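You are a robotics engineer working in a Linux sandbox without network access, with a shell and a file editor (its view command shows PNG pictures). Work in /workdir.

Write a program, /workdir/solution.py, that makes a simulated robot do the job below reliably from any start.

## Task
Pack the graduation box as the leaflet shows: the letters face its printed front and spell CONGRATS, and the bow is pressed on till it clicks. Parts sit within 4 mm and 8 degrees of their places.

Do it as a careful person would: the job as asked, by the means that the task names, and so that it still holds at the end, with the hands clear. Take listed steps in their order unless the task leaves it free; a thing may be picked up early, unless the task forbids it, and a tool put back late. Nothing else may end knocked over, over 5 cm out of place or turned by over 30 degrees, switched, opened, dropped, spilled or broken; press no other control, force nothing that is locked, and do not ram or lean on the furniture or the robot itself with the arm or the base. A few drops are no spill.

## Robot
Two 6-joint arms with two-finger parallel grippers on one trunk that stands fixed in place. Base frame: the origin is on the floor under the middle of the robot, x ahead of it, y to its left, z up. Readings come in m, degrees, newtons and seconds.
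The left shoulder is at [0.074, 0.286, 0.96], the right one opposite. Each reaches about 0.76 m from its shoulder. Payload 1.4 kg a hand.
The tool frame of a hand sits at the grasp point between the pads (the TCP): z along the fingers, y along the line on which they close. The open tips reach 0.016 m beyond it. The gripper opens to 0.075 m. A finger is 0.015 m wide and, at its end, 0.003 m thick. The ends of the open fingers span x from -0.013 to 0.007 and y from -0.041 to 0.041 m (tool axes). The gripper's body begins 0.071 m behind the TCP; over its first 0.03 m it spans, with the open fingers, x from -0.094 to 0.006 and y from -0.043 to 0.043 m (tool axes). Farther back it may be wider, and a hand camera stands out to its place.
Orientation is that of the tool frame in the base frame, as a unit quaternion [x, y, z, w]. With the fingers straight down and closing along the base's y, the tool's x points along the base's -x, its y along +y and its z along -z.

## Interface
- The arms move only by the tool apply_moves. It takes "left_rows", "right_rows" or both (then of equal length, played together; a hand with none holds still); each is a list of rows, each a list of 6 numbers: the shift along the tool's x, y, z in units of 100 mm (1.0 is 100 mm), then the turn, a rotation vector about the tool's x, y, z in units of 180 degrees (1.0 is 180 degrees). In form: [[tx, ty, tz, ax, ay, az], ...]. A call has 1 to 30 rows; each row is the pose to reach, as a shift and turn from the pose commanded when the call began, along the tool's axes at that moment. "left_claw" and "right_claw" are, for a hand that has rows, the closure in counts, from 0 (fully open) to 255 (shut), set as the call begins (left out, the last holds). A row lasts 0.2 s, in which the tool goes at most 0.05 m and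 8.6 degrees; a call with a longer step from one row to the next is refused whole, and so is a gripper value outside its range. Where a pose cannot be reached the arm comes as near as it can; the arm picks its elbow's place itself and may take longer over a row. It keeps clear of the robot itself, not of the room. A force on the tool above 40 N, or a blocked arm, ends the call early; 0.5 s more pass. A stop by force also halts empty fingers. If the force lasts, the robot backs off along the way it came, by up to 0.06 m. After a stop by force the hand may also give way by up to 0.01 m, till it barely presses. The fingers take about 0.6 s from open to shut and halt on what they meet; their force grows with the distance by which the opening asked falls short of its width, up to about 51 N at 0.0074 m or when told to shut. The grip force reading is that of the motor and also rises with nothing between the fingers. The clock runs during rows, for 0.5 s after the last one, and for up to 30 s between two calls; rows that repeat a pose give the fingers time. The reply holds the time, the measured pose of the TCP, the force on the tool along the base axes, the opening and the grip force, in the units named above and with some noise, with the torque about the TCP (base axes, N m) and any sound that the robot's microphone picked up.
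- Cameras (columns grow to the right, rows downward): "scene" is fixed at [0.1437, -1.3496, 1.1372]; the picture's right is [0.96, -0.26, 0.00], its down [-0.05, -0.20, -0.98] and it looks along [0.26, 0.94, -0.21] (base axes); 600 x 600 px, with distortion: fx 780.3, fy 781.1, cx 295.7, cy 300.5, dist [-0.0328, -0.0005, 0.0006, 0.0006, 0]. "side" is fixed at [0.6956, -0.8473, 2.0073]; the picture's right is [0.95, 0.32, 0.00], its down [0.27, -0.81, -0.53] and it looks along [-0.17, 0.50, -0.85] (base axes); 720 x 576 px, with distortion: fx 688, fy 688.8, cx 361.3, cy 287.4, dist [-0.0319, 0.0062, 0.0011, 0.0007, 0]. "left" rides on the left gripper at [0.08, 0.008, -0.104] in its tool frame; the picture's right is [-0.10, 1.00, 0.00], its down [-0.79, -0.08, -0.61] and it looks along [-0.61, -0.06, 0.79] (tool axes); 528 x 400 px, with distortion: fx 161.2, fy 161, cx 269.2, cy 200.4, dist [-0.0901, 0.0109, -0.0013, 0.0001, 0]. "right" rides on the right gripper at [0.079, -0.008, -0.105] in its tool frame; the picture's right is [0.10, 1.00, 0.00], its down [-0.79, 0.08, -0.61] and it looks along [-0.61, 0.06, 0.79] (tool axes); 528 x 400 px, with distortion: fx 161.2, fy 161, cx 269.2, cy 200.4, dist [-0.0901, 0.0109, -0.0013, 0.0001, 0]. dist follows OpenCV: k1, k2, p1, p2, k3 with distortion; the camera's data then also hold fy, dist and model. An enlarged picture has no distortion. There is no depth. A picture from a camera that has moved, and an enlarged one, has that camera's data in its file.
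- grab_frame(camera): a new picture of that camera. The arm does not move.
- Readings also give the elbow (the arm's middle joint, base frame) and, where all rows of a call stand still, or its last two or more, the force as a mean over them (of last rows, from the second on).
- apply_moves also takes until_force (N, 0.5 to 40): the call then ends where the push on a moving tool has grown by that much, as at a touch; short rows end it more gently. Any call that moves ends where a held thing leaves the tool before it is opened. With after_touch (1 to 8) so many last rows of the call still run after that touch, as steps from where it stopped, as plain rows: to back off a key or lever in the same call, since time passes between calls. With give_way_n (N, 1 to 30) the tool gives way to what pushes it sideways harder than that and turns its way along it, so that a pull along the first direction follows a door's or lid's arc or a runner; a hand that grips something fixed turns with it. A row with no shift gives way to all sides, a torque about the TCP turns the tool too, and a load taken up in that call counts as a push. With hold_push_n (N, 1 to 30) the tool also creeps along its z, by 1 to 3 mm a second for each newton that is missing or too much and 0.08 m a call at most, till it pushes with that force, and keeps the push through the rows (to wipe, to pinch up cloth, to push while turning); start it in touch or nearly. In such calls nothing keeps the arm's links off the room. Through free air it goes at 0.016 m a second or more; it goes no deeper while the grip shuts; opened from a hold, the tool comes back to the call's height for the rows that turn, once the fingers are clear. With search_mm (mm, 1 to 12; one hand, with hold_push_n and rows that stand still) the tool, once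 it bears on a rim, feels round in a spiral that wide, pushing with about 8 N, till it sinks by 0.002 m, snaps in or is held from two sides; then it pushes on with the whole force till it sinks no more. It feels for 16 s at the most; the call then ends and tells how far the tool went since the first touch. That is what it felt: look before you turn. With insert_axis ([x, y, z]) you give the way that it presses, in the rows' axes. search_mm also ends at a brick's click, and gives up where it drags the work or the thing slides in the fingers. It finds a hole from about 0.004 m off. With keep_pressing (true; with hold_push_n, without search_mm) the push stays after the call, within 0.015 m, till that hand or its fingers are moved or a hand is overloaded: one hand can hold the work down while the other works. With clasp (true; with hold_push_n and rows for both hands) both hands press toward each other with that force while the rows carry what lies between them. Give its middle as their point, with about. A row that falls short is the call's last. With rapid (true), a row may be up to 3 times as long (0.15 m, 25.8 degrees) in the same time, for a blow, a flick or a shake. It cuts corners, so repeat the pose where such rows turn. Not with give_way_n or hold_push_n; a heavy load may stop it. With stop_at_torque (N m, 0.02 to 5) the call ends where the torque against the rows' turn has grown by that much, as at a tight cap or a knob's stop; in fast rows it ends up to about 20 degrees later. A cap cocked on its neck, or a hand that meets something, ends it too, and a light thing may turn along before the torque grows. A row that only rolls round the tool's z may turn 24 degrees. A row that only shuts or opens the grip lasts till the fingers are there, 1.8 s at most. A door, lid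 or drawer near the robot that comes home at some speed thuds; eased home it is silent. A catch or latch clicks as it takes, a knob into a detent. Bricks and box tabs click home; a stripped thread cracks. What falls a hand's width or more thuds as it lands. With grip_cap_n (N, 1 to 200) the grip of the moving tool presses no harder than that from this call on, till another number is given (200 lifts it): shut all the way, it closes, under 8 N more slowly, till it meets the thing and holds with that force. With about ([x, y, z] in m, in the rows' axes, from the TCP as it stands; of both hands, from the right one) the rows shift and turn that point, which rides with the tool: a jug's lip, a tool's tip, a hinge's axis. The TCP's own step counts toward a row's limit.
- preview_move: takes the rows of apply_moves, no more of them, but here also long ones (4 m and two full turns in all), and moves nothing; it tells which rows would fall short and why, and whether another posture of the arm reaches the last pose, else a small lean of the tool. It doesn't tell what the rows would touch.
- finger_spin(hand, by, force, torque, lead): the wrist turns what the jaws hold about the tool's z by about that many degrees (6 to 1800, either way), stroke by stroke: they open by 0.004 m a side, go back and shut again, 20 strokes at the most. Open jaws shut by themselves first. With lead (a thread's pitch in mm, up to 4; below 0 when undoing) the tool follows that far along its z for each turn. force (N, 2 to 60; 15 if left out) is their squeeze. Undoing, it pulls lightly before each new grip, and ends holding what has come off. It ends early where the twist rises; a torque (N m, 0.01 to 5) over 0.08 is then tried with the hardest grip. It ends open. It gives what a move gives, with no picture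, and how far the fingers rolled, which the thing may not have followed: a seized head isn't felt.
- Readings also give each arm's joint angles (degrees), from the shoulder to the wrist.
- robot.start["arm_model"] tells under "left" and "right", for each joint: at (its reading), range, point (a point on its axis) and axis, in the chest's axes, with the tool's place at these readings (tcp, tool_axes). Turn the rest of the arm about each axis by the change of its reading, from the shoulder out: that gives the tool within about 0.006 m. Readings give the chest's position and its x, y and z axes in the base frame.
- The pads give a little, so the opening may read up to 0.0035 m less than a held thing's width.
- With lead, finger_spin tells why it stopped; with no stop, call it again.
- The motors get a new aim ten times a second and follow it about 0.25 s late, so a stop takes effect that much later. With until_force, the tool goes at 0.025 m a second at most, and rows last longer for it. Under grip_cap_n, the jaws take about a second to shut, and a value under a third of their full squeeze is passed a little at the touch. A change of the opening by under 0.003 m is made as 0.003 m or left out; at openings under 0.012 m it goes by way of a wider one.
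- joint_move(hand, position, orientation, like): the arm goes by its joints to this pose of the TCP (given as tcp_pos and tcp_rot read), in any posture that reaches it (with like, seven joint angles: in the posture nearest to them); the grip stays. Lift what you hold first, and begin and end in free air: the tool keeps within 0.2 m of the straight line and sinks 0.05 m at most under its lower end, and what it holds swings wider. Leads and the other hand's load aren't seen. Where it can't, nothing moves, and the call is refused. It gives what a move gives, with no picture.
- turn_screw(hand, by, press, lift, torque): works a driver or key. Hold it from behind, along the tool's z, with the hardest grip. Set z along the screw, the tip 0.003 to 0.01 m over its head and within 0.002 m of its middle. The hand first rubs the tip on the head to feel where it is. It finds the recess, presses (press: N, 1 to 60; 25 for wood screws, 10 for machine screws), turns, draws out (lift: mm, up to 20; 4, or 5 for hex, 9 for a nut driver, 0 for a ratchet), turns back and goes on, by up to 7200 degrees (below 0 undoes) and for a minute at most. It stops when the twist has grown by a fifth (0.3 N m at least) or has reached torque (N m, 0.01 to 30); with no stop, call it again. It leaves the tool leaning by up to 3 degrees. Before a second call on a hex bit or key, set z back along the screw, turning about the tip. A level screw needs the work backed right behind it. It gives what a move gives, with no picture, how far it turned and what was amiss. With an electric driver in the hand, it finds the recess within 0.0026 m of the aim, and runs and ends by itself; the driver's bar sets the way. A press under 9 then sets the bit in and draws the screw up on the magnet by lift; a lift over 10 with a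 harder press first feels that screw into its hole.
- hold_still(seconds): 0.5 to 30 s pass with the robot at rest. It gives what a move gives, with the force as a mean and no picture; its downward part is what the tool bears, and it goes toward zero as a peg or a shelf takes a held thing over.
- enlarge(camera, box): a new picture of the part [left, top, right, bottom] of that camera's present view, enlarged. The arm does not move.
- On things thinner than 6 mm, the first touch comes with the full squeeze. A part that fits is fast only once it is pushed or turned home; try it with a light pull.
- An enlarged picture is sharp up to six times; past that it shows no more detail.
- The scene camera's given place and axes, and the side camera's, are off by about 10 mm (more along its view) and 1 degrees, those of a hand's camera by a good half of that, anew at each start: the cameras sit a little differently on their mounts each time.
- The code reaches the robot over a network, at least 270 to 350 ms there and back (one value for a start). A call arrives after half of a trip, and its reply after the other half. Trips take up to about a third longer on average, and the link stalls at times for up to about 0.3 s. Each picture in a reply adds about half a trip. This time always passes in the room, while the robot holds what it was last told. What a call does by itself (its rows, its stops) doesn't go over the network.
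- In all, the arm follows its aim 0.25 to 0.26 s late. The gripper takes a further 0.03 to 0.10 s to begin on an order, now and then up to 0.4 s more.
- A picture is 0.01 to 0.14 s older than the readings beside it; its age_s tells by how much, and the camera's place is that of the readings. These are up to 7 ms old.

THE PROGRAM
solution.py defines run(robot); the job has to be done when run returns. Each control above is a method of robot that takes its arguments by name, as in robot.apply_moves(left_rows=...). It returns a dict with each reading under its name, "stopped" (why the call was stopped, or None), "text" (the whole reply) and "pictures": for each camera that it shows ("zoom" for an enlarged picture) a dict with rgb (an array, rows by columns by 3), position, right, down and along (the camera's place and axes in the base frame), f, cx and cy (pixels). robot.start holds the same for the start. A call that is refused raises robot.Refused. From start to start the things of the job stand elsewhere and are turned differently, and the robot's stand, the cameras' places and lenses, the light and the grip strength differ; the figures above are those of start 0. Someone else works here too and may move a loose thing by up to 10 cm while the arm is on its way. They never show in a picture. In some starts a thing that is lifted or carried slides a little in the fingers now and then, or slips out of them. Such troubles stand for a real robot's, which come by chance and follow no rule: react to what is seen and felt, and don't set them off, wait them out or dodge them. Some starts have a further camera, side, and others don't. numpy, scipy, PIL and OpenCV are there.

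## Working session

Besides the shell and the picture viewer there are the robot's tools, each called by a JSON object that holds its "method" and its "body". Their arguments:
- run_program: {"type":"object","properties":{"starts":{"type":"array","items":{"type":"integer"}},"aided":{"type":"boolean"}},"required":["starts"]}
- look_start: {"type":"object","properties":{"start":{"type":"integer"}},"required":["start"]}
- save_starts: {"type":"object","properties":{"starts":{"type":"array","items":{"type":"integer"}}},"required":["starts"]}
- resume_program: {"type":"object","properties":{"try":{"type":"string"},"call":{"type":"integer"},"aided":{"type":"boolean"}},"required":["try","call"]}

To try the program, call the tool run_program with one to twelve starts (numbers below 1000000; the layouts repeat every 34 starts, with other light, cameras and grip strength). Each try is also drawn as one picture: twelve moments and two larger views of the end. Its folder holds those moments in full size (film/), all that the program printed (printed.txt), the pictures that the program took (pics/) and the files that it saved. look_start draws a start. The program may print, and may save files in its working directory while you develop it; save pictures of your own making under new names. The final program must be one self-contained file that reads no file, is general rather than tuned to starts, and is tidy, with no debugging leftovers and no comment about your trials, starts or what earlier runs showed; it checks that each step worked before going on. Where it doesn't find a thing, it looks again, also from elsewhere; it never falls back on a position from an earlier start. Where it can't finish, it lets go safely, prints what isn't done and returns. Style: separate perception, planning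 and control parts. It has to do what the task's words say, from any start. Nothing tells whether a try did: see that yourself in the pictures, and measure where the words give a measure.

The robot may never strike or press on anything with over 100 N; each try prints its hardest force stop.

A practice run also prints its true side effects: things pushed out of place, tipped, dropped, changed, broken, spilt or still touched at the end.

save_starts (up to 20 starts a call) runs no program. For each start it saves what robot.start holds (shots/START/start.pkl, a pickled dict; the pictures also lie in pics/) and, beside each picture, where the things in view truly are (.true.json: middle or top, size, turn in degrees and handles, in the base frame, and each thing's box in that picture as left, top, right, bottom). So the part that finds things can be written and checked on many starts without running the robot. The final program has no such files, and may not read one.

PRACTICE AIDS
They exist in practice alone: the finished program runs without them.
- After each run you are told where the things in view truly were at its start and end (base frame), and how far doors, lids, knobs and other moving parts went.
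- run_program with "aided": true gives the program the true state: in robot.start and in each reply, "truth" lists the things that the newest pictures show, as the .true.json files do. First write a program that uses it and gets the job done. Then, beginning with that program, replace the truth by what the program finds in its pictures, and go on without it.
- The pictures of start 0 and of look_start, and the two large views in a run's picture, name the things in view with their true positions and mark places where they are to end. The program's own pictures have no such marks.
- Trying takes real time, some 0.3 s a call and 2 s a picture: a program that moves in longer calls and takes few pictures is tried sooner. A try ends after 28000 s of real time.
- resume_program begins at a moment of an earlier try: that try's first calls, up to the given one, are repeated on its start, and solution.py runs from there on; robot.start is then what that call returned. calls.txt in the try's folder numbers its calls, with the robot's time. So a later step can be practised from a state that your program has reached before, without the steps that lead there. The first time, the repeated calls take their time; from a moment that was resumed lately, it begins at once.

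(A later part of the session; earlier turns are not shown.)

View /workdir/dev/g.png

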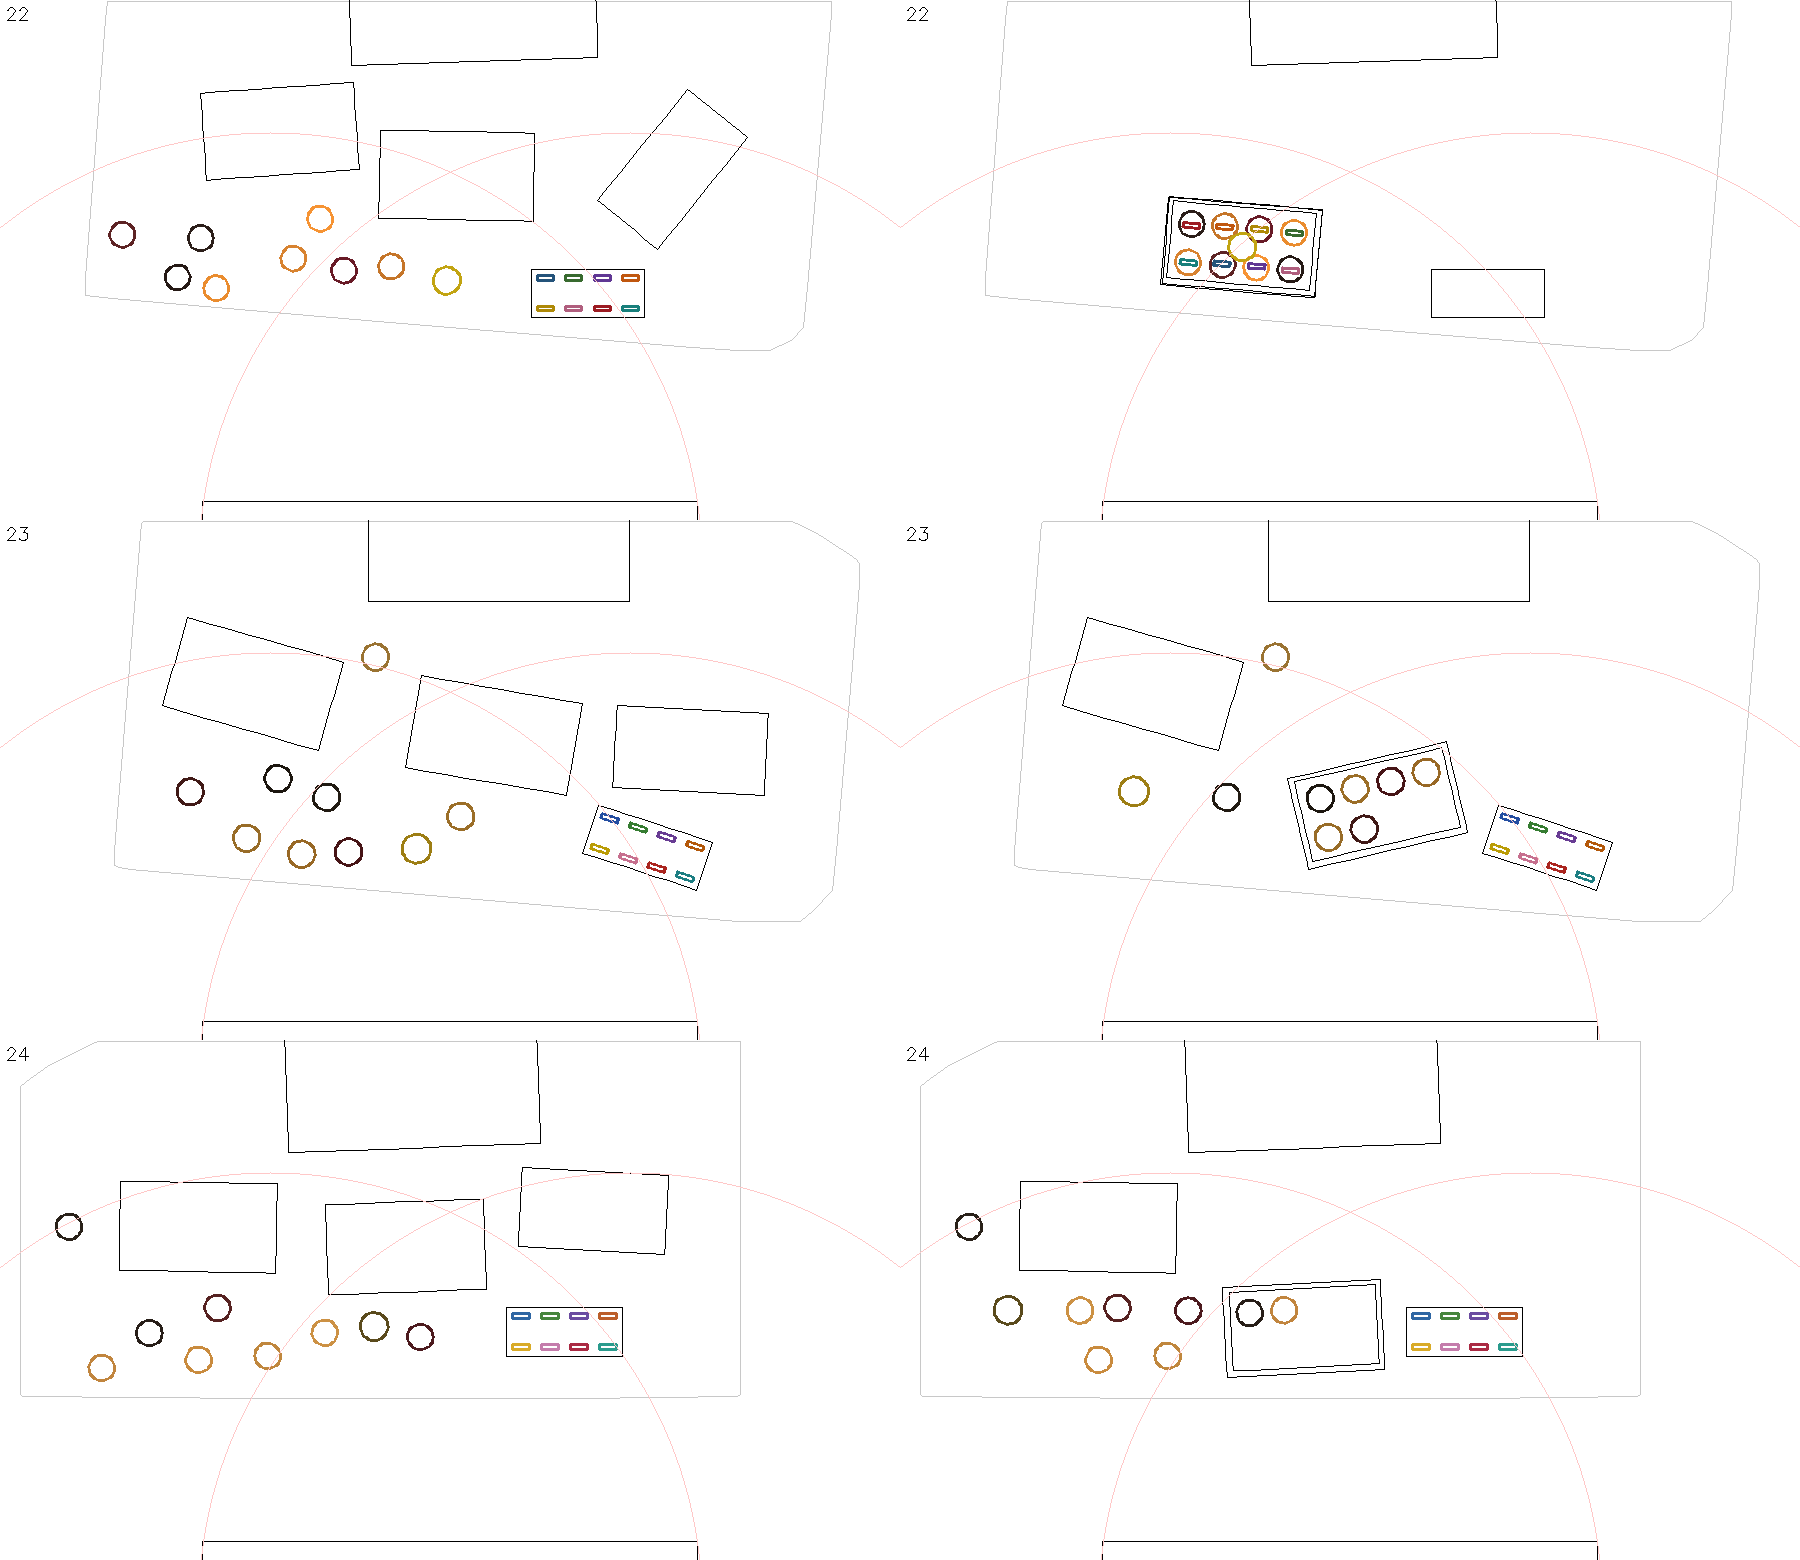

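```bash
cd /workdir; wc -l src/*; cat src/55_moves.py
```

```text
   171 src/10_geometry.py
   138 src/20_robot.py
   455 src/25_shapes.py
   348 src/30_vision.py
   107 src/40_calibration.py
   297 src/45_survey.py
    63 src/50_planning.py
   402 src/55_moves.py
   173 src/60_control.py
   292 src/65_hand.py
   271 src/70_job.py
    10 src/90_run.py
  2727 total


# ======================================================================================
# Planning: grasps, moves and paths
# ======================================================================================

HOVER, AWKWARD = 0.04, 16
PRESSING_FORCES = range(4, 32, 3)
TILTS = np.r_[np.arange(4, 53, 4), 54, 56, 58, 62, 66, 70, 74, 77] * DEG
BACK_TILTS = np.array([-20, -12, -4]) * DEG
ALL_TILTS = np.arange(-40, 57, 4) * DEG


def twists(shape):
    return turn(Z, np.arange(shape.symmetry) * 2 * np.pi / shape.symmetry)


def opening(thing):
    grip = thing.shape.grip
    return min(FULL_GAP, grip.width * thing.shape.unit + grip.slack * MM * (1.3 if has_fallen(thing.pose) else 2))


def letting_go(thing):
    grip = thing.shape.grip
    return min(FULL_GAP, grip.width * thing.shape.unit + 2 * (grip.slack - 3) * MM)


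def upright_grasps(shape):
    grip = shape.grip
    x, y, azimuth, cost, tilt = np.array([[*spot, tilt] for spot in grip.spots for tilt in np.r_[BACK_TILTS, TILTS]]).T
    hands = tool_pose(np.c_[x, y, 0 * x] * shape.unit, azimuth, tilt) @ shift(*-PAD)
    hands[:, 2, 3] += np.maximum((grip.height - grip.deeper) * shape.unit, grip.floor * shape.unit - carry(hands, TIP)[:, 2])
    return hands, cost + 2 * (tilt < 0)


def lying_grasps(shape, pose):
    """Grasps at every tilt round each line along which the jaws can shut, with the fingertips not below the part."""
    axes = shape.jaw_axes @ pose[:3, :3].T
    x, y, z = np.repeat(axes[np.abs(axes[:, 2]) < 0.65], len(ALL_TILTS), 0).T
    hands = upright(*carry(pose, [0, 0, shape.grip.height * shape.unit]), np.arctan2(-x, y)) @ turn(X, np.arcsin(z))
    hands = hands @ turn(Y, np.pi - np.resize(ALL_TILTS, len(x))) @ shift(*-PAD)
    tips = carry(hands, lattice(FINGER[0, 1:3], np.array([-0.5, 0.5]) * shape.grip.width * shape.unit, FINGER[0, :1]))
    hands[:, 2, 3] += np.maximum(carry(pose, shape.corners)[:, 2].min() - tips[..., 2].min(1), 0)
    return inverse(pose) @ hands, (z / 0.25) ** 2


def grasps(shape, pose):
    """How a part can be taken from that pose: the hand in its frame, for each of its turns and each style, and their costs."""
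    hands, cost = lying_grasps(shape, pose) if has_fallen(pose) else upright_grasps(shape)
    clear = Thing("part", shape, np.eye(4)).distance(carry(hands, CAMERA)) > CAMERA_RADIUS + 4 * MM
    return twists(shape)[:, None] @ hands[clear], cost[clear]


def awkwardness(model, hands):
    """How badly the arm stands at these poses; infinite out of reach."""
    joints = model.joints(hands, 2)
    margin = np.minimum(joints - JOINT_LOW, JOINT_HIGH - joints).min(-1)
    radial = model.azimuth(origin(hands))
    swing = np.abs(wrap(np.arctan2(-hands[..., 0, 1], hands[..., 1, 1]) - radial))
    cost = ((np.pi - lean(hands)) / (40 * DEG)) ** 2 + (swing / (60 * DEG)) ** 2 + 2 * ramp(margin, 8 * DEG, 0) ** 2
    cost += 5 * ramp(joints[..., 2], 80 * DEG, JOINT_LOW[2]) ** 2 + 3 * ramp(model.sign * radial, 55 * DEG, 85 * DEG)
    return np.where((margin > 0) & (swing < 100 * DEG) & (np.abs(radial) < 85 * DEG), cost, np.inf)


def crowding(hands, gap, obstacles, table):
    """How close the hand comes to things at these poses; infinite where it would touch them."""
    centres, radii = hand_balls(gap)
    points = carry(hands, centres)
    near = [thing for thing in obstacles if length(origin(hands) - thing.middle).min(initial=1) < thing.shape.radius + 0.2]
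    gaps = np.array([(distance - radii).min(-1) for distance in [points[..., 2] - table] + [thing.distance(points) for thing in near]])
    return np.where(gaps.min(0) > MM, np.sum(4 * ramp(gaps, 10 * MM, 0) ** 3, 0), np.inf)


@dataclass
class Seat:
    """A part's place: a point of its base, how deep it goes in there, and the thing that it lines up with."""

    base: Thing
    point: np.ndarray
    depth: float
    guide: Thing
    attitude: np.ndarray

    @classmethod
    def on_table(cls, pose, attitude):
        spot = Thing("table", None, pose)
        return cls(spot, np.zeros(3), 0.01, spot, attitude)

    @property
    def pose(self):
        return upright(*carry(self.base.pose, self.point), heading(self.guide.pose)) @ self.attitude

    def holds(self, thing):
        miss = inverse(self.pose) @ thing.pose
        turned = thing.shape.symmetry <= 2 and abs(wrap(heading(miss), np.pi)) > 6 * DEG or lean(miss) > 2.5 * DEG
        return length(origin(miss)[:2]) < 4.5 * MM + thing.shape.wobble * thing.shape.pivot * MM and abs(miss[2, 3]) < 4 * MM and not turned


@dataclass
class Move:
    """The arm that is to move a thing, the pose of its hand in the thing's frame, and where it goes."""

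    side: str
    grasp: np.ndarray
    cost: float
    seat: Seat = None


class Planner:
    def __init__(self, scene, models):
        self.scene, self.models, self.dead_ends = scene, models, []

    def hand_costs(self, side, hands, gap, thing):
        model, cost = self.models[side], np.full(hands.shape[:-2], np.inf)
        within = (hands[..., 2, 2] < -0.3) & (np.abs(hands[..., 2, 1]) < 0.66)
        cost[within] = awkwardness(model, hands[within]) + 0.2 * awkwardness(model, shift(z=0.6 * HOVER) @ hands[within])
        within = np.isfinite(cost)
        cost[within] += crowding(hands[within], gap, self.scene.others(thing), self.scene.table)
        for pose in self.dead_ends:
            turned = 3 - np.sum(hands[..., :3, :3] * pose[:3, :3], (-1, -2))
            cost += 4 * np.exp(-(apart(hands, pose) / 0.03) ** 2 - turned / (12 * DEG) ** 2)
        return cost

    def costs(self, thing, hands, gap):
        return np.array([self.hand_costs(side, hands, gap, thing) for side in self.models])

    def taking(self, thing, pose):
        """For each arm, each turn and each style of grasp, the cost of taking the thing from that pose."""
        shape, (hands, cost) = thing.shape, grasps(thing.shape, pose)
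        hands = hands[:1] if has_fallen(pose) else hands
        return cost + self.costs(thing, pose @ hands, opening(thing)) + np.resize(shape.grip.turn_costs, (len(hands), 1))

    def putting(self, thing, seat, source):
        """For each arm and each style of grasp at the source, the cost of putting the thing into the seat."""
        hands, cost = grasps(thing.shape, source)
        cost = cost + bool(seat.base.shape) * thing.shape.blindness(hands) + 3 * ramp(np.pi - lean(seat.pose @ hands), 54 * DEG, 66 * DEG)
        return np.min(cost + self.costs(thing, seat.pose @ hands, letting_go(thing)), 1, keepdims=True)

    def cheapest(self, thing, costs):
        arm, twist, style = np.unravel_index(np.argmin(costs), costs.shape)
        return Move(list(self.models)[arm], grasps(thing.shape, thing.pose)[0][twist, style], costs.min())

    def transfer(self, thing, seat):
        return replace(self.cheapest(thing, self.taking(thing, thing.pose) + self.putting(thing, seat, thing.pose)), seat=seat)

    def drag(self, thing, goal):
        """A move along the table that keeps one grasp all the way."""
        costs = []
        for pose in slide(goal, thing.pose, 4):
            self.scene.move(thing, pose)
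            costs.append(self.taking(thing, pose))
        return self.cheapest(thing, np.mean(costs, 0))

    def attitude(self, side, thing, hold, goal):
        """How to turn and tip a thing at its goal, as it lies in the hand, so that the arm stands well, and the cost of that."""
        axis = np.r_[inverse(hold)[:2, 1], 0]
        shares = np.linspace(-1, 1, 5)
        turns = twists(thing.shape)[:, None] @ screw(np.outer(shares * thing.shape.most_lean, np.r_[0, 0, 0, axis]))
        cost = self.hand_costs(side, goal @ turns @ inverse(hold), letting_go(thing), thing) + 3 * np.abs(shares)
        return turns[np.unravel_index(np.argmin(cost), cost.shape)], cost.min()

    def refuges(self, side, thing, hold):
        """Seats that a thing can be put into as it lies in the hand: the handiest two of each kind."""
        attitudes = [turn(X, 25 * DEG), turn(X, 90 * DEG)] * bool(thing.shape.patch) + [thing.pose]
        for seats in [self.stands(thing)] + [self.tipped_seats(thing, attitude) for attitude in attitudes]:
            costs = [self.attitude(side, thing, hold, seat.pose)[1] for seat in seats]
            yield from (seats[index] for index in np.argsort(costs)[:2] if np.isfinite(costs[index]))

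    def pressing(self, thing):
        """The arm that is to press on top of the thing with shut fingers, and the pose of its hand."""
        top, choices = carry(thing.pose, [0, 0, thing.shape.height]), []
        for side, model in self.models.items():
            hands = tool_pose(top, model.azimuth(top), TILTS) @ shift(*-TIP)
            choices += zip(self.hand_costs(side, hands, 0, thing), itertools.repeat(side), hands)
        return min(choices, key=lambda choice: choice[0])[1:]

    def room(self, shape, poses, obstacles):
        """At each pose, the least distance from the part's footprint to the table's edge and to the obstacles."""
        rims = carry(poses, shape.footprint)
        edge = depth_in(self.scene.outline, rims[..., :2])
        return np.min([edge] + [thing.beside(rims) for thing in obstacles], 0).min(-1)

    def hazard(self, thing, poses):
        """The cost of carrying a thing that may slip to these places: a long way, or near the table's edge."""
        return 8 * apart(poses, thing.pose) + 8 * ramp(depth_in(self.scene.outline, origin(poses)[..., :2]), 0.16, 0.03) ** 2

    def free_places(self, thing, reserved):
        """Places to set the thing down, those first that are handy for an arm and near to it."""
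        yaws = [0] if thing.shape.symmetry > 2 else np.arange(0, 180, 30) * DEG
        x, y, yaw = lattice(np.arange(0.25, 0.7, 0.03), np.arange(-0.66, 0.67, 0.03), yaws).T
        poses = upright(x, y, self.scene.table, yaw)
        room = self.room(thing.shape, poses, self.scene.others(thing) + list(reserved))
        handy = np.min([np.abs(length(np.c_[x, y] - model.base[:2]) - 0.38) for model in self.models.values()], 0)
        order = np.argsort(handy + 0.04 * self.hazard(thing, poses) - 2 * np.minimum(room, 0.05))
        return poses[order[room[order] > 0.02]]

    def table_seats(self, thing, reserved=()):
        """The handiest free places, and some of all the others."""
        places = self.free_places(thing, reserved)
        return [Seat.on_table(place, np.eye(4)) for place in np.r_[places[:24], places[24::len(places) // 24 + 1]]]

    def tipped_seats(self, thing, attitude):
        """Seats on the table in which the thing is tipped as in that pose, facing all ways."""
        corners = carry(attitude, thing.shape.corners)
        attitude = shift(*-corners.mean(0)[:2], -corners[:, 2].min()) @ attitude
        return [Seat.on_table(place, turn(Z, yaw) @ attitude)
                for place in self.free_places(thing, ())[:48:6] for yaw in np.arange(0, 360, 30) * DEG]

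    def stands(self, thing):
        """Seats in which the thing can wait upright. A round thing rights itself when it is set down tipped."""
        if not isinstance(thing.shape, Pick):
            return self.tipped_seats(thing, turn(X, 25 * DEG)) if has_fallen(thing.pose) else self.table_seats(thing)
        unit, taken = thing.shape.unit, [pick.base for pick in self.scene.picks]
        return [Seat(cake, np.array([0, 0, Cake.HOLE_FLOOR * unit]), Cake.HOLE_DEPTH * unit, self.scene.box, turn(Z, yaw))
                for cake in self.scene.cakes if cake not in taken for yaw in np.arange(0, 180, 30) * DEG]

    def stopover(self, thing, seats, goals=()):
        """The move to the best of the seats on the way to any of the goals; its cost is that of both moves."""
        def left_in(seat):
            return seat.pose if has_fallen(seat.pose) else thing.shape.levelled(seat.pose)

        taking, best = self.taking(thing, thing.pose), Move(None, None, np.inf)
        if not seats or not np.isfinite(taking).any():
            return best
        onward = np.min([self.putting(thing, goal, left_in(seats[0])) for goal in goals], 0) if goals else 0
        hazards = self.hazard(thing, np.array([seat.pose for seat in seats]))
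        for seat, hazard in zip(seats, hazards - hazards.min()):
            cost = np.min(self.taking(thing, left_in(seat)) + onward) + hazard
            if cost + taking.min() < best.cost:
                move = self.cheapest(thing, cost + taking + self.putting(thing, seat, thing.pose))
                best = replace(move, seat=seat) if move.cost < best.cost else best
        return best

    def next_move(self, thing, seat):
        """The move straight to the seat or, where that is awkward, one to a place from which it is easier."""
        fallen, move = has_fallen(thing.pose), self.transfer(thing, seat)
        if fallen and not isinstance(thing.shape, Pick):
            move.cost = np.inf
        if move.cost > 10:
            other = self.stopover(thing, self.stands(thing), [seat])
            move = other if other.cost + 2 < move.cost else move
        for attitude in (turn(X, 90 * DEG), thing.pose):
            if fallen and move.cost > 10:
                other = self.stopover(thing, self.tipped_seats(thing, attitude), self.stands(thing))
                move = other if other.cost + 6 < move.cost else move
        return move

    def tow(self, insert, seat):
        """How to draw the insert nearer with shut fingers in a hole: the arm, the hand's path and where it ends."""
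        side = min(self.models, key=lambda side: length(self.models[side].base - insert.middle))
        model, putting, best = self.models[side], self.putting(insert, seat, insert.pose), (np.inf, None, None)
        holes = carry(insert.pose, np.c_[SLOTS, np.full(len(SLOTS), 3)] * insert.shape.unit)
        swings, tilts = np.meshgrid(np.array([-20, 0, 20]) * DEG, TILTS, indexing="ij")
        for hole, slant in itertools.product(holes[np.argsort(length(holes - model.base))[:4]], np.arange(-60, 61, 20) * DEG):
            way = -turn(Z, model.azimuth(hole) + slant)[:3, 0]
            tips = hole + np.arange(0, 0.17, 0.02)[:, None] * way
            hands = tool_pose(tips[:, None, None], model.azimuth(tips)[:, None, None] + swings, tilts) @ shift(*-TIP)
            costs = self.hand_costs(side, hands, 0, insert)
            for count, pose in enumerate(trail(insert.pose, tips + 0.022 * way, 0.012), 2):
                worst = costs[:count].min(2).max(0)
                if not np.isfinite(worst.min()) or self.room(insert.shape, pose, self.scene.others(insert)) < 0:
                    break
                taking = self.taking(insert, pose)
                cost = 0.5 * worst.min() + min(taking.min(), 15) + min(np.min(taking + putting), 12)
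                cost += 20 * max(length(origin(pose) - model.base), 0.6)
                if cost < best[0]:
                    chosen = np.argmin(worst)
                    best = cost, hands[np.arange(count), chosen, costs[:count, chosen].argmin(1)], pose
        if best[1] is None:
            raise OutOfReach(insert)
        return side, *best[1:]

    def swept(self, thing, goal):
        return [Thing(thing.name, thing.shape, pose) for pose in slide(thing.pose, goal, 7)]

    def clearing(self, thing, goal):
        """The move that takes a thing out of the box's way, and leaves room to set down an insert that lies far off."""
        insert, reserved = self.scene.insert, self.swept(self.scene.box, goal)
        if not insert.base and self.taking(insert, insert.pose).min() > 2:
            reserved += [replace(insert, pose=pose) for pose in self.free_places(insert, reserved)[:1]]
        return self.stopover(thing, self.table_seats(thing, reserved))

    def freeing(self, thing):
        """A cake or the bow that hems a fallen thing in, and the move that takes it away."""
        head = carry(thing.pose, [0, 0, thing.shape.grip.height * thing.shape.unit])
        reserved = [Thing("room for the hand", Cake(3), shift(*head))]
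        for other in sorted(self.scene.cakes + [self.scene.bow], key=lambda other: other.beside(head)):
            if other is not thing and other.beside(head) < 0.06:
                move = self.stopover(other, self.table_seats(other, reserved))
                if np.isfinite(move.cost):
                    return other, move
        raise OutOfReach(thing)

    def in_the_way(self, thing, goal):
        swept = self.swept(thing, goal)
        return [other for other in self.scene.loose_things if min(part.beside(other.middle) for part in swept)
                < min(other.shape.radius + 0.02, thing.beside(other.middle) - 3 * MM)]

    def packing_cost(self, poses):
        """How awkward the corner slots are to fill, with the box at each of these poses; the far arm needs a stopover."""
        cost = 0
        for things, height in ((self.scene.cakes, 4), (self.scene.picks, 20)):
            shape, source = things[0].shape, np.mean([thing.middle for thing in things], 0)
            hands = grasps(shape, np.eye(4))[0][::max(1, shape.symmetry // 8)].reshape(-1, 4, 4)
            near, far = sorted(self.models.values(), key=lambda model: length(model.base - source))
            for x, y in (SLOTS[0], SLOTS[3], SLOTS[4], SLOTS[7]):
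                slots = (poses @ shift(x * shape.unit, y * shape.unit, height * shape.unit))[:, None] @ hands
                costs = np.minimum(awkwardness(near, slots), awkwardness(far, slots) + 3) + shape.blindness(hands)
                cost = cost + 12 * np.tanh(costs.min(1) / 12)
        return cost

    def blocking_cost(self, poses):
        """How much harder it is to take the far ones of the small things, with the full box at each of these poses."""
        full_box, cost = Thing("full box", self.scene.lid.shape, np.eye(4)), 0
        for thing in self.scene.loose_things:
            hands, styles = grasps(thing.shape, thing.pose)
            hands = thing.pose @ hands
            costs = styles + np.min([awkwardness(model, hands) for model in self.models.values()], 0)
            if 1.5 < costs.min() < np.inf:
                costs += crowding(hands, opening(thing), self.scene.others(thing, *self.scene.stack(self.scene.box)), self.scene.table)
                best = np.unravel_index(np.argsort(costs, None)[:40], costs.shape)
                blocked = costs[best] + crowding(inverse(poses)[:, None] @ hands[best], opening(thing), [full_box], -1)
                cost = cost + np.minimum(blocked.min(1), 40)
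        return cost

    def packing_places(self):
        """Places for the box that are better than its own, the best first: handy for both arms, with little to clear away."""
        scene, box = self.scene, self.scene.box
        x, y, yaw = lattice(np.arange(-0.2, 0.05, 0.02), np.arange(-0.09, 0.1, 0.03), np.arange(-24, 25, 12) * DEG).T
        poses = upright(*(origin(box.pose) + np.c_[x, y, 0 * x]).T, heading(box.pose) + yaw)
        fixed = [thing for thing in (scene.rack, scene.insert, scene.lid, scene.leaflet) if not thing.base]
        room = np.array([self.room(box.shape, pose, fixed) for pose in slide(box.pose, poses, 5)])
        poses = np.r_[[box.pose], poses[(room[1:].min(0) > np.minimum(room[0], 0.02)) & (room[-1] > 0.02)]]
        cost = self.packing_cost(poses) + self.blocking_cost(poses) + 4 * (np.arange(len(poses)) > 0)
        cost += [len(self.in_the_way(box, pose)) for pose in poses]
        return poses[np.argsort(cost)[:np.sum(cost < cost[0])]]


def slide(first, last, count):
    """Poses from one upright pose to another."""
    share = np.linspace(0, 1, count).reshape((-1,) + (1,) * (np.ndim(last) - 2))
    points = origin(first) + share[..., None] * (origin(last) - origin(first))
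    return upright(*np.moveaxis(points, -1, 0), heading(first) + share * wrap(heading(last) - heading(first)))


def trail(pose, hooks, play, gyration=0.085):
    """The poses of a flat thing that a hook with some play draws along a line of points."""
    point = carry(inverse(pose), hooks[0])
    for hook in hooks[1:] - play * unit_length(hooks[1] - hooks[0]):
        lever = np.cross([0, 0, 1], carry(pose, point) - origin(pose)) / gyration
        step = np.linalg.solve(np.eye(3) + np.outer(lever, lever), hook - carry(pose, point))
        pose = upright(*origin(pose) + step, heading(pose) + lever @ step / gyration)
        yield pose


def blend(first, last, shares=np.linspace(0, 1, 16)):
    """Poses along the straight line from one to the other."""
    poses = first @ screw(shares[:, None] * unscrew(inverse(first) @ last))
    poses[:, :3, 3] = origin(first) + shares[:, None] * (origin(last) - origin(first))
    return poses


def swing(model, first, last, dip):
    """Poses from one to the other that go round the arm's base, drawn in by the dip at half way."""
    time = np.linspace(0, 1, 32)
    shares = time - (dip > 0) * 0.9 * np.sin(2 * np.pi * time) / (2 * np.pi)
    planes = shift(*model.base) @ turn(Z, np.interp(shares, [0, 1], model.azimuth(origin(np.array([first, last])))))
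    local = blend(inverse(planes[0]) @ first, inverse(planes[-1]) @ last, shares)
    local[:, 0, 3] -= np.clip(local[:, 0, 3] - 0.3, 0, dip * np.sin(np.pi * time))
    return planes @ local


def bent(joints, least):
    """Draws the hand towards the shoulder as far as is needed to keep the elbow bent."""
    return joints + np.maximum(least - joints[..., 2:3], 0) * BENDING


def within_reach(model, poses, least_bend):
    return model.forward(bent(model.backward(poses), least_bend))


def route(scene, model, first, last, gap, load=None):
    """The way up and the way across, high without a load, and with one as low as is safe and over the table."""
    centres, radii = hand_balls(gap)
    if load:
        centres = np.r_[centres, carry(inverse(first) @ load.pose, load.shape.footprint)]
        radii = np.r_[radii, np.full(len(centres) - len(radii), 5 * MM + 0.15 * load.shape.radius)]
    bends = np.clip(model.backward(np.array([first, last]))[:, 2], 30 * DEG, 45 * DEG)
    lowest, ways = max(first[2, 3], last[2, 3], 0 if load else scene.table + 0.135), []
    for height in lowest + np.arange(0, 0.17, 0.015):
        up, down = (within_reach(model, blend(end, shift(z=height - end[2, 3]) @ end), bend) for end, bend in zip((first, last), bends))
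        for dip in (0, 0.06, 0.12):
            across = within_reach(model, swing(model, up[-1], down[-1], dip), np.linspace(*bends, 32)[:, None])
            points = carry(across, centres)
            room = min((thing.distance(points) - radii).min() - thing.shape.berth for thing in scene.others(load))
            if load:
                inside = depth_in(scene.outline, origin(across)[:, :2])
                room = min(room, inside.min() - min(inside[0], inside[-1], 0.1) + 5 * MM)
            if room > 0:
                return up, across
            ways.append((room, up, across))
    return max(ways, key=lambda way: way[0])[1:]
```

```bash
cd /workdir; cat src/65_hand.py
```

```text
class Hand:
    """Takes things and puts them down with one arm, guided by its camera."""

    def __init__(self, arm, eye, planner):
        self.arm, self.eye, self.planner, self.scene = arm, eye, planner, planner.scene
        self.load = self.hold = self.usual_hold = self.least_gap = self.source = None

    def moved(self, stopped=None):
        thing = self.load
        if thing:
            self.scene.move(thing, self.arm.pose @ self.hold)
            if self.arm.gap < self.least_gap:
                self.lose_load()
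        if stopped:
            raise Stopped(stopped)

    def lose_load(self):
        thing, self.load, self.arm.weight = self.load, None, 0.0
        thing.pose, thing.level = upright(*origin(thing.pose)[:2], self.scene.table, heading(thing.pose)), self.scene.table
        raise Lost(thing)

    def recover(self):
        """Gets clear after a stop and makes sure of the load."""
        self.rise(0.015)
        if self.load:
            self.check_hold()

    def glide(self, poses, stride=0.03, **options):
        if self.load:
            self.load.trail += list(origin(poses @ self.hold))
        try:
            self.moved(self.arm.glide(poses, stride, **options))
        except Stopped:
            self.planner.dead_ends.append(poses[-1])
            raise

    def straight(self, pose, stride=0.008, **options):
        self.glide(blend(self.arm.pose, pose), stride, **options)

    def rise(self, height=HOVER):
        self.straight(shift(z=height) @ self.arm.pose, 0.01)

    def go_above(self, pose, **options):
        """Goes up and across to a place over the pose."""
        up, across = route(self.scene, self.arm.model, self.arm.pose, pose, self.arm.gap, self.load)
        if up[-1, 2, 3] > up[0, 2, 3] + 5 * MM:
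            self.glide(up, 0.02)
        self.arm.anchor()
        self.glide(across, **options)

    def park(self):
        self.go_above(radial_pose(self.arm.model, *PARKING))

    def look_at(self, *things, margin=0.015):
        corners = np.concatenate([carry(thing.pose, thing.shape.corners) for thing in things])
        return self.eye.look_at(corners + margin * unit_length(corners - corners.mean(0)))

    def locate(self, thing, reach, view=None, **limits):
        view = view or self.look_at(thing, margin=0.01 + reach)
        fit = self.scene.measure(thing, [view], reach, **limits)
        note("locate", thing, [view], fit)
        if fit.points < thing.shape.least_points:
            return
        is_grazing = view.pose[2, 3] < thing.middle[2] + 0.08
        if fit.trust < thing.shape.least_support * (0.55 if is_grazing else 1) or apart(fit.pose, thing.pose) > 2 * reach:
            if thing.false_alarms < 2:
                raise Unseen(thing)
        elif fit.support > thing.shape.usable_support:
            self.scene.accept(thing, fit)

    def sees(self, thing):
        """Whether the thing shows plainly where it is thought to be."""
        fit = self.scene.measure(thing, [self.look_at(thing)], 5 * MM)
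        note("sees", thing, [VIEWS[-1]], fit)
        return fit.points > thing.shape.least_points and fit.trust > thing.shape.least_support + 0.1

    def look_over(self, spot, distance):
        self.go_above(overview_pose(self.arm.model, spot, distance), **self.arm.jaws(FULL_GAP))

    def look_round(self, spot):
        """Views of the spot's surroundings from two sides."""
        views, across = [], turn(Z, self.arm.model.azimuth(spot))[:3, 1]
        for side in (1, -1):
            self.look_over(spot + 0.08 * side * across, 0.3)
            views.append(self.eye.look_at(spot + circle(0.13, 0.02)))
        return views

    def guesses(self, thing, spot):
        if thing.shape.patch:
            return self.scene.small_guesses(thing, self.look_round(spot))
        self.look_over(spot, 0.32)
        return self.scene.guesses(thing, self.eye.look_at(spot + circle(0.12 + thing.shape.radius, 0)))

    def search(self, thing):
        """Looks for a lost thing from one spot after another."""
        for spot in search_spots(thing):
            for pose in self.guesses(thing, np.r_[spot, self.scene.table]):
                if self.scene.confirm(thing, pose, self.look_at(replace(thing, pose=pose), margin=0.025)):
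                    return
        raise Trouble(f"the {thing.name} was not found again")

    def track(self, thing, target, reach):
        """Looks at the thing. Returns the hand's target, moved as the thing turned out to have moved."""
        before = thing.pose
        self.locate(thing, reach)
        is_round = thing.shape.symmetry > 2 and not thing.is_askew
        return (shift(*origin(thing.pose) - origin(before)) if is_round else thing.pose @ inverse(before)) @ target

    def reach_for(self, thing, target, gap):
        """Comes down to a target at the thing, looking at the thing on the way. Returns the target as last seen."""
        self.go_above(shift(z=HOVER) @ target, **self.arm.jaws(gap))
        target, misses = self.track(thing, target, 14 * MM), [np.inf]
        while len(misses) == 1 or misses[-1] < 0.75 * misses[-2]:
            self.straight(shift(z=HOVER) @ target, 0.015)
            target = self.track(thing, target, 8 * MM)
            self.straight(shift(z=0.4 * HOVER) @ target)
            self.straight(target)
            note("down", thing, target, self.arm)
            self.arm.rest()
            target = self.track(thing, target, 6 * MM)
            misses.append(length(carry(self.arm.pose, PAD) - carry(target, PAD)))
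            if misses[-1] < 6.5 * MM:
                return target
            self.arm.aim_off()
        self.planner.dead_ends.append(target)
        raise Stopped(f"the hand did not get to the {thing.name}")

    def pinch(self, thing):
        """Shuts the fingers on a delicate thing, a little further each time, till they just press on it."""
        grip = thing.shape.grip
        for squash in grip.squash + np.arange(0, 6, 0.6):
            self.arm.grip(grip.force, grip.width * thing.shape.unit - squash * MM)
            if self.arm.feels_load():
                return
            self.arm.open_to(opening(thing))
        self.rise()
        raise Lost(thing)

    def take(self, thing, grasp):
        arm = self.arm
        target = self.reach_for(thing, thing.pose @ grasp, opening(thing))
        if thing.shape.grip.squash:
            self.pinch(thing)
        else:
            arm.grip(thing.shape.grip.force)
        note("gripped", thing, target, arm)
        centring = shift(y=-carry(inverse(arm.pose) @ target, PAD)[1])
        self.load, self.hold = thing, centring @ inverse(arm.pose) @ thing.pose
        self.usual_hold, self.source, thing.trail = self.hold, (arm.pose, thing.level, thing.base), []
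        self.least_gap = max(0.3 * arm.gap, min(0.2 * thing.shape.grip.width, 2) * MM)
        self.moved()
        thing.base, arm.weight = None, thing.shape.grip.weight

    def check_hold(self):
        thing = self.load
        view = self.look_at(thing, margin=0.02)
        thing.pose = view.hand @ self.usual_hold
        fit, has_slid = self.scene.measure_held(thing, view)
        note("hold", thing, [view], fit)
        if thing.shape.grip.squash and fit.support < thing.shape.sure_support - 0.15 and not self.arm.feels_load():
            self.lose_load()
        if fit.support > 0.8 * thing.shape.least_support:
            self.hold, thing.trail = inverse(view.hand) @ fit.pose, []
            if has_slid:
                self.usual_hold = self.hold
        self.moved()
        return view

    def misses(self, goal):
        """How far the load's foot is from where it should be; for a snug one, all round its rim."""
        rim = self.load.shape.footprint * self.load.shape.snug
        return carry(self.load.pose, rim) - carry(goal, rim)

    def locate_seat(self, seat, reach, view=None):
        """Looks at the seat's base. A cake is too small to show how far away it is, so the box tells that."""
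        if isinstance(seat.base.shape, Cake):
            if not view:
                self.locate(seat.base.bottom, reach)
            self.locate(seat.base, 5 * MM, view, rise=0.3 * MM)
        elif seat.base.shape and not view:
            self.locate(seat.base, reach)

    def line_up(self, seat, bias):
        """Brings the load just above its seat. Returns its attitude there, or None if the arm cannot give it one."""
        thing, attitude, planned_for, over = self.load, None, None, shift(*bias, seat.depth + 6 * MM)
        for attempt, allowance in enumerate([0, 1, 1, 1.2, 1.4, 1.8]):
            if attempt < 2 or self.usual_hold is not planned_for:
                planned_for = self.usual_hold
                attitude, cost = self.planner.attitude(self.arm.side, thing, self.hold, seat.pose)
                if not np.isfinite(cost):
                    return None
            target = over @ seat.pose @ attitude @ inverse(self.hold)
            if attempt == 0:
                self.go_above(shift(z=0.02) @ target)
            else:
                if attempt > 1:
                    self.arm.aim_off()
                    self.straight(shift(z=0.02) @ target)
                self.straight(target)
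                note("hover", thing, target, self.arm)
                self.arm.rest()
            self.check_hold()
            self.locate_seat(seat, 6 * MM if attempt else 14 * MM)
            miss = self.misses(over @ seat.pose @ attitude)
            note("miss", thing, miss, None)
            if length(miss[:, :2]).max() < allowance * (thing.shape.tolerance if seat.base.shape else 10 * MM):
                return attitude
        return None

    def lower(self, seat, attitude, height, bias=(0, 0)):
        """Lowers the load to that height over its seat. Returns how far its foot is off, if it did not get there."""
        end = shift(*bias, height) @ seat.pose @ attitude
        for pose in self.load.shape.entry(end, seat.depth, self.arm.model.base) * bool(seat.base.shape) + [end]:
            self.straight(pose @ inverse(self.hold), free=False)
        note("seated", self.load, shift(z=height) @ seat.pose @ attitude @ inverse(self.hold), self.arm)
        self.arm.rest()
        self.locate_seat(seat, 6 * MM, self.check_hold())
        goal = shift(z=height) @ seat.pose @ attitude
        miss = self.misses(goal)
        note("miss", self.load, miss, None)
        if seat.base.shape:
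            is_in = miss[:, 2].max() < 0.5 * (seat.depth - height) and length(miss[0, :2]) < 3.5 * self.load.shape.tolerance
        else:
            is_in = miss[:, 2].min() < 0.5 * seat.depth and length(miss[0, :2]) < 15 * MM
        return None if is_in and lean(inverse(goal) @ self.load.pose) < 12 * DEG else miss[0, :2]

    def put(self, seat):
        """Sets the load into its seat. Returns whether it went in."""
        thing, bias = self.load, np.zeros(2)
        for _ in range(4):
            attitude = self.line_up(seat, bias)
            if attitude is None:
                break
            miss = self.lower(seat, attitude, 0.55 * seat.depth, bias) if isinstance(seat.base.shape, Cake) else None
            miss = self.lower(seat, attitude, 0) if miss is None else miss
            if miss is None:
                self.release(carry(seat.base.pose, seat.point)[2], seat.base if seat.base.shape else None)
                if thing.base and not seat.holds(thing):
                    self.locate(thing.base, 8 * MM)
                    self.locate(thing, 7 * MM)
                return True
            bias = -0.6 * thing.shape.tolerance * unit_length(miss)
            self.rise(0.02)
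        return False

    def put_back(self):
        """Returns the load to where it was taken."""
        pose, level, base = self.source
        self.go_above(shift(z=HOVER) @ pose)
        self.straight(shift(z=0.4 * HOVER) @ pose)
        self.straight(pose, free=False)
        self.release(level, base)

    def release(self, level, base=None):
        thing = self.load
        if self.arm.weight:
            self.arm.bear(0)
        self.arm.open_to(letting_go(thing))
        self.load, thing.level, thing.base, thing.is_askew = None, level, base, has_fallen(thing.pose)
        if not thing.is_askew:
            self.scene.move(thing, upright(*origin(thing.pose)[:2], level, heading(thing.pose)))
        self.rise()
        self.locate(thing, 7 * MM)

    def press(self, thing, target):
        """Presses on the thing with shut fingers, harder and harder till it clicks."""
        self.reach_for(thing, target, 0)
        for force in PRESSING_FORCES:
            self.moved(self.arm.bear(-force, 3))
            if self.arm.clicked:
                break
        self.moved(self.arm.bear(0, 3))
        self.rise()
        if not self.arm.clicked:
            self.locate(thing, 7 * MM)

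    def drag(self, thing, grasp, step):
        base = thing.base
        self.take(thing, grasp)
        with contextlib.suppress(Stopped):
            self.glide(slide(thing.pose, thing.pose @ step, 12) @ inverse(self.hold), 0.01, free=False)
        self.arm.rest()
        self.release(thing.level, base)

    def tow(self, thing, path, end):
        self.glide(self.reach_for(thing, path[0], 0) @ inverse(path[0]) @ path, 0.008, free=False)
        thing.pose = end
        self.straight(shift(*0.01 * unit_length(origin(path[0]) - origin(path[-1]))) @ self.arm.pose)
        self.rise()
        self.search(thing)
```

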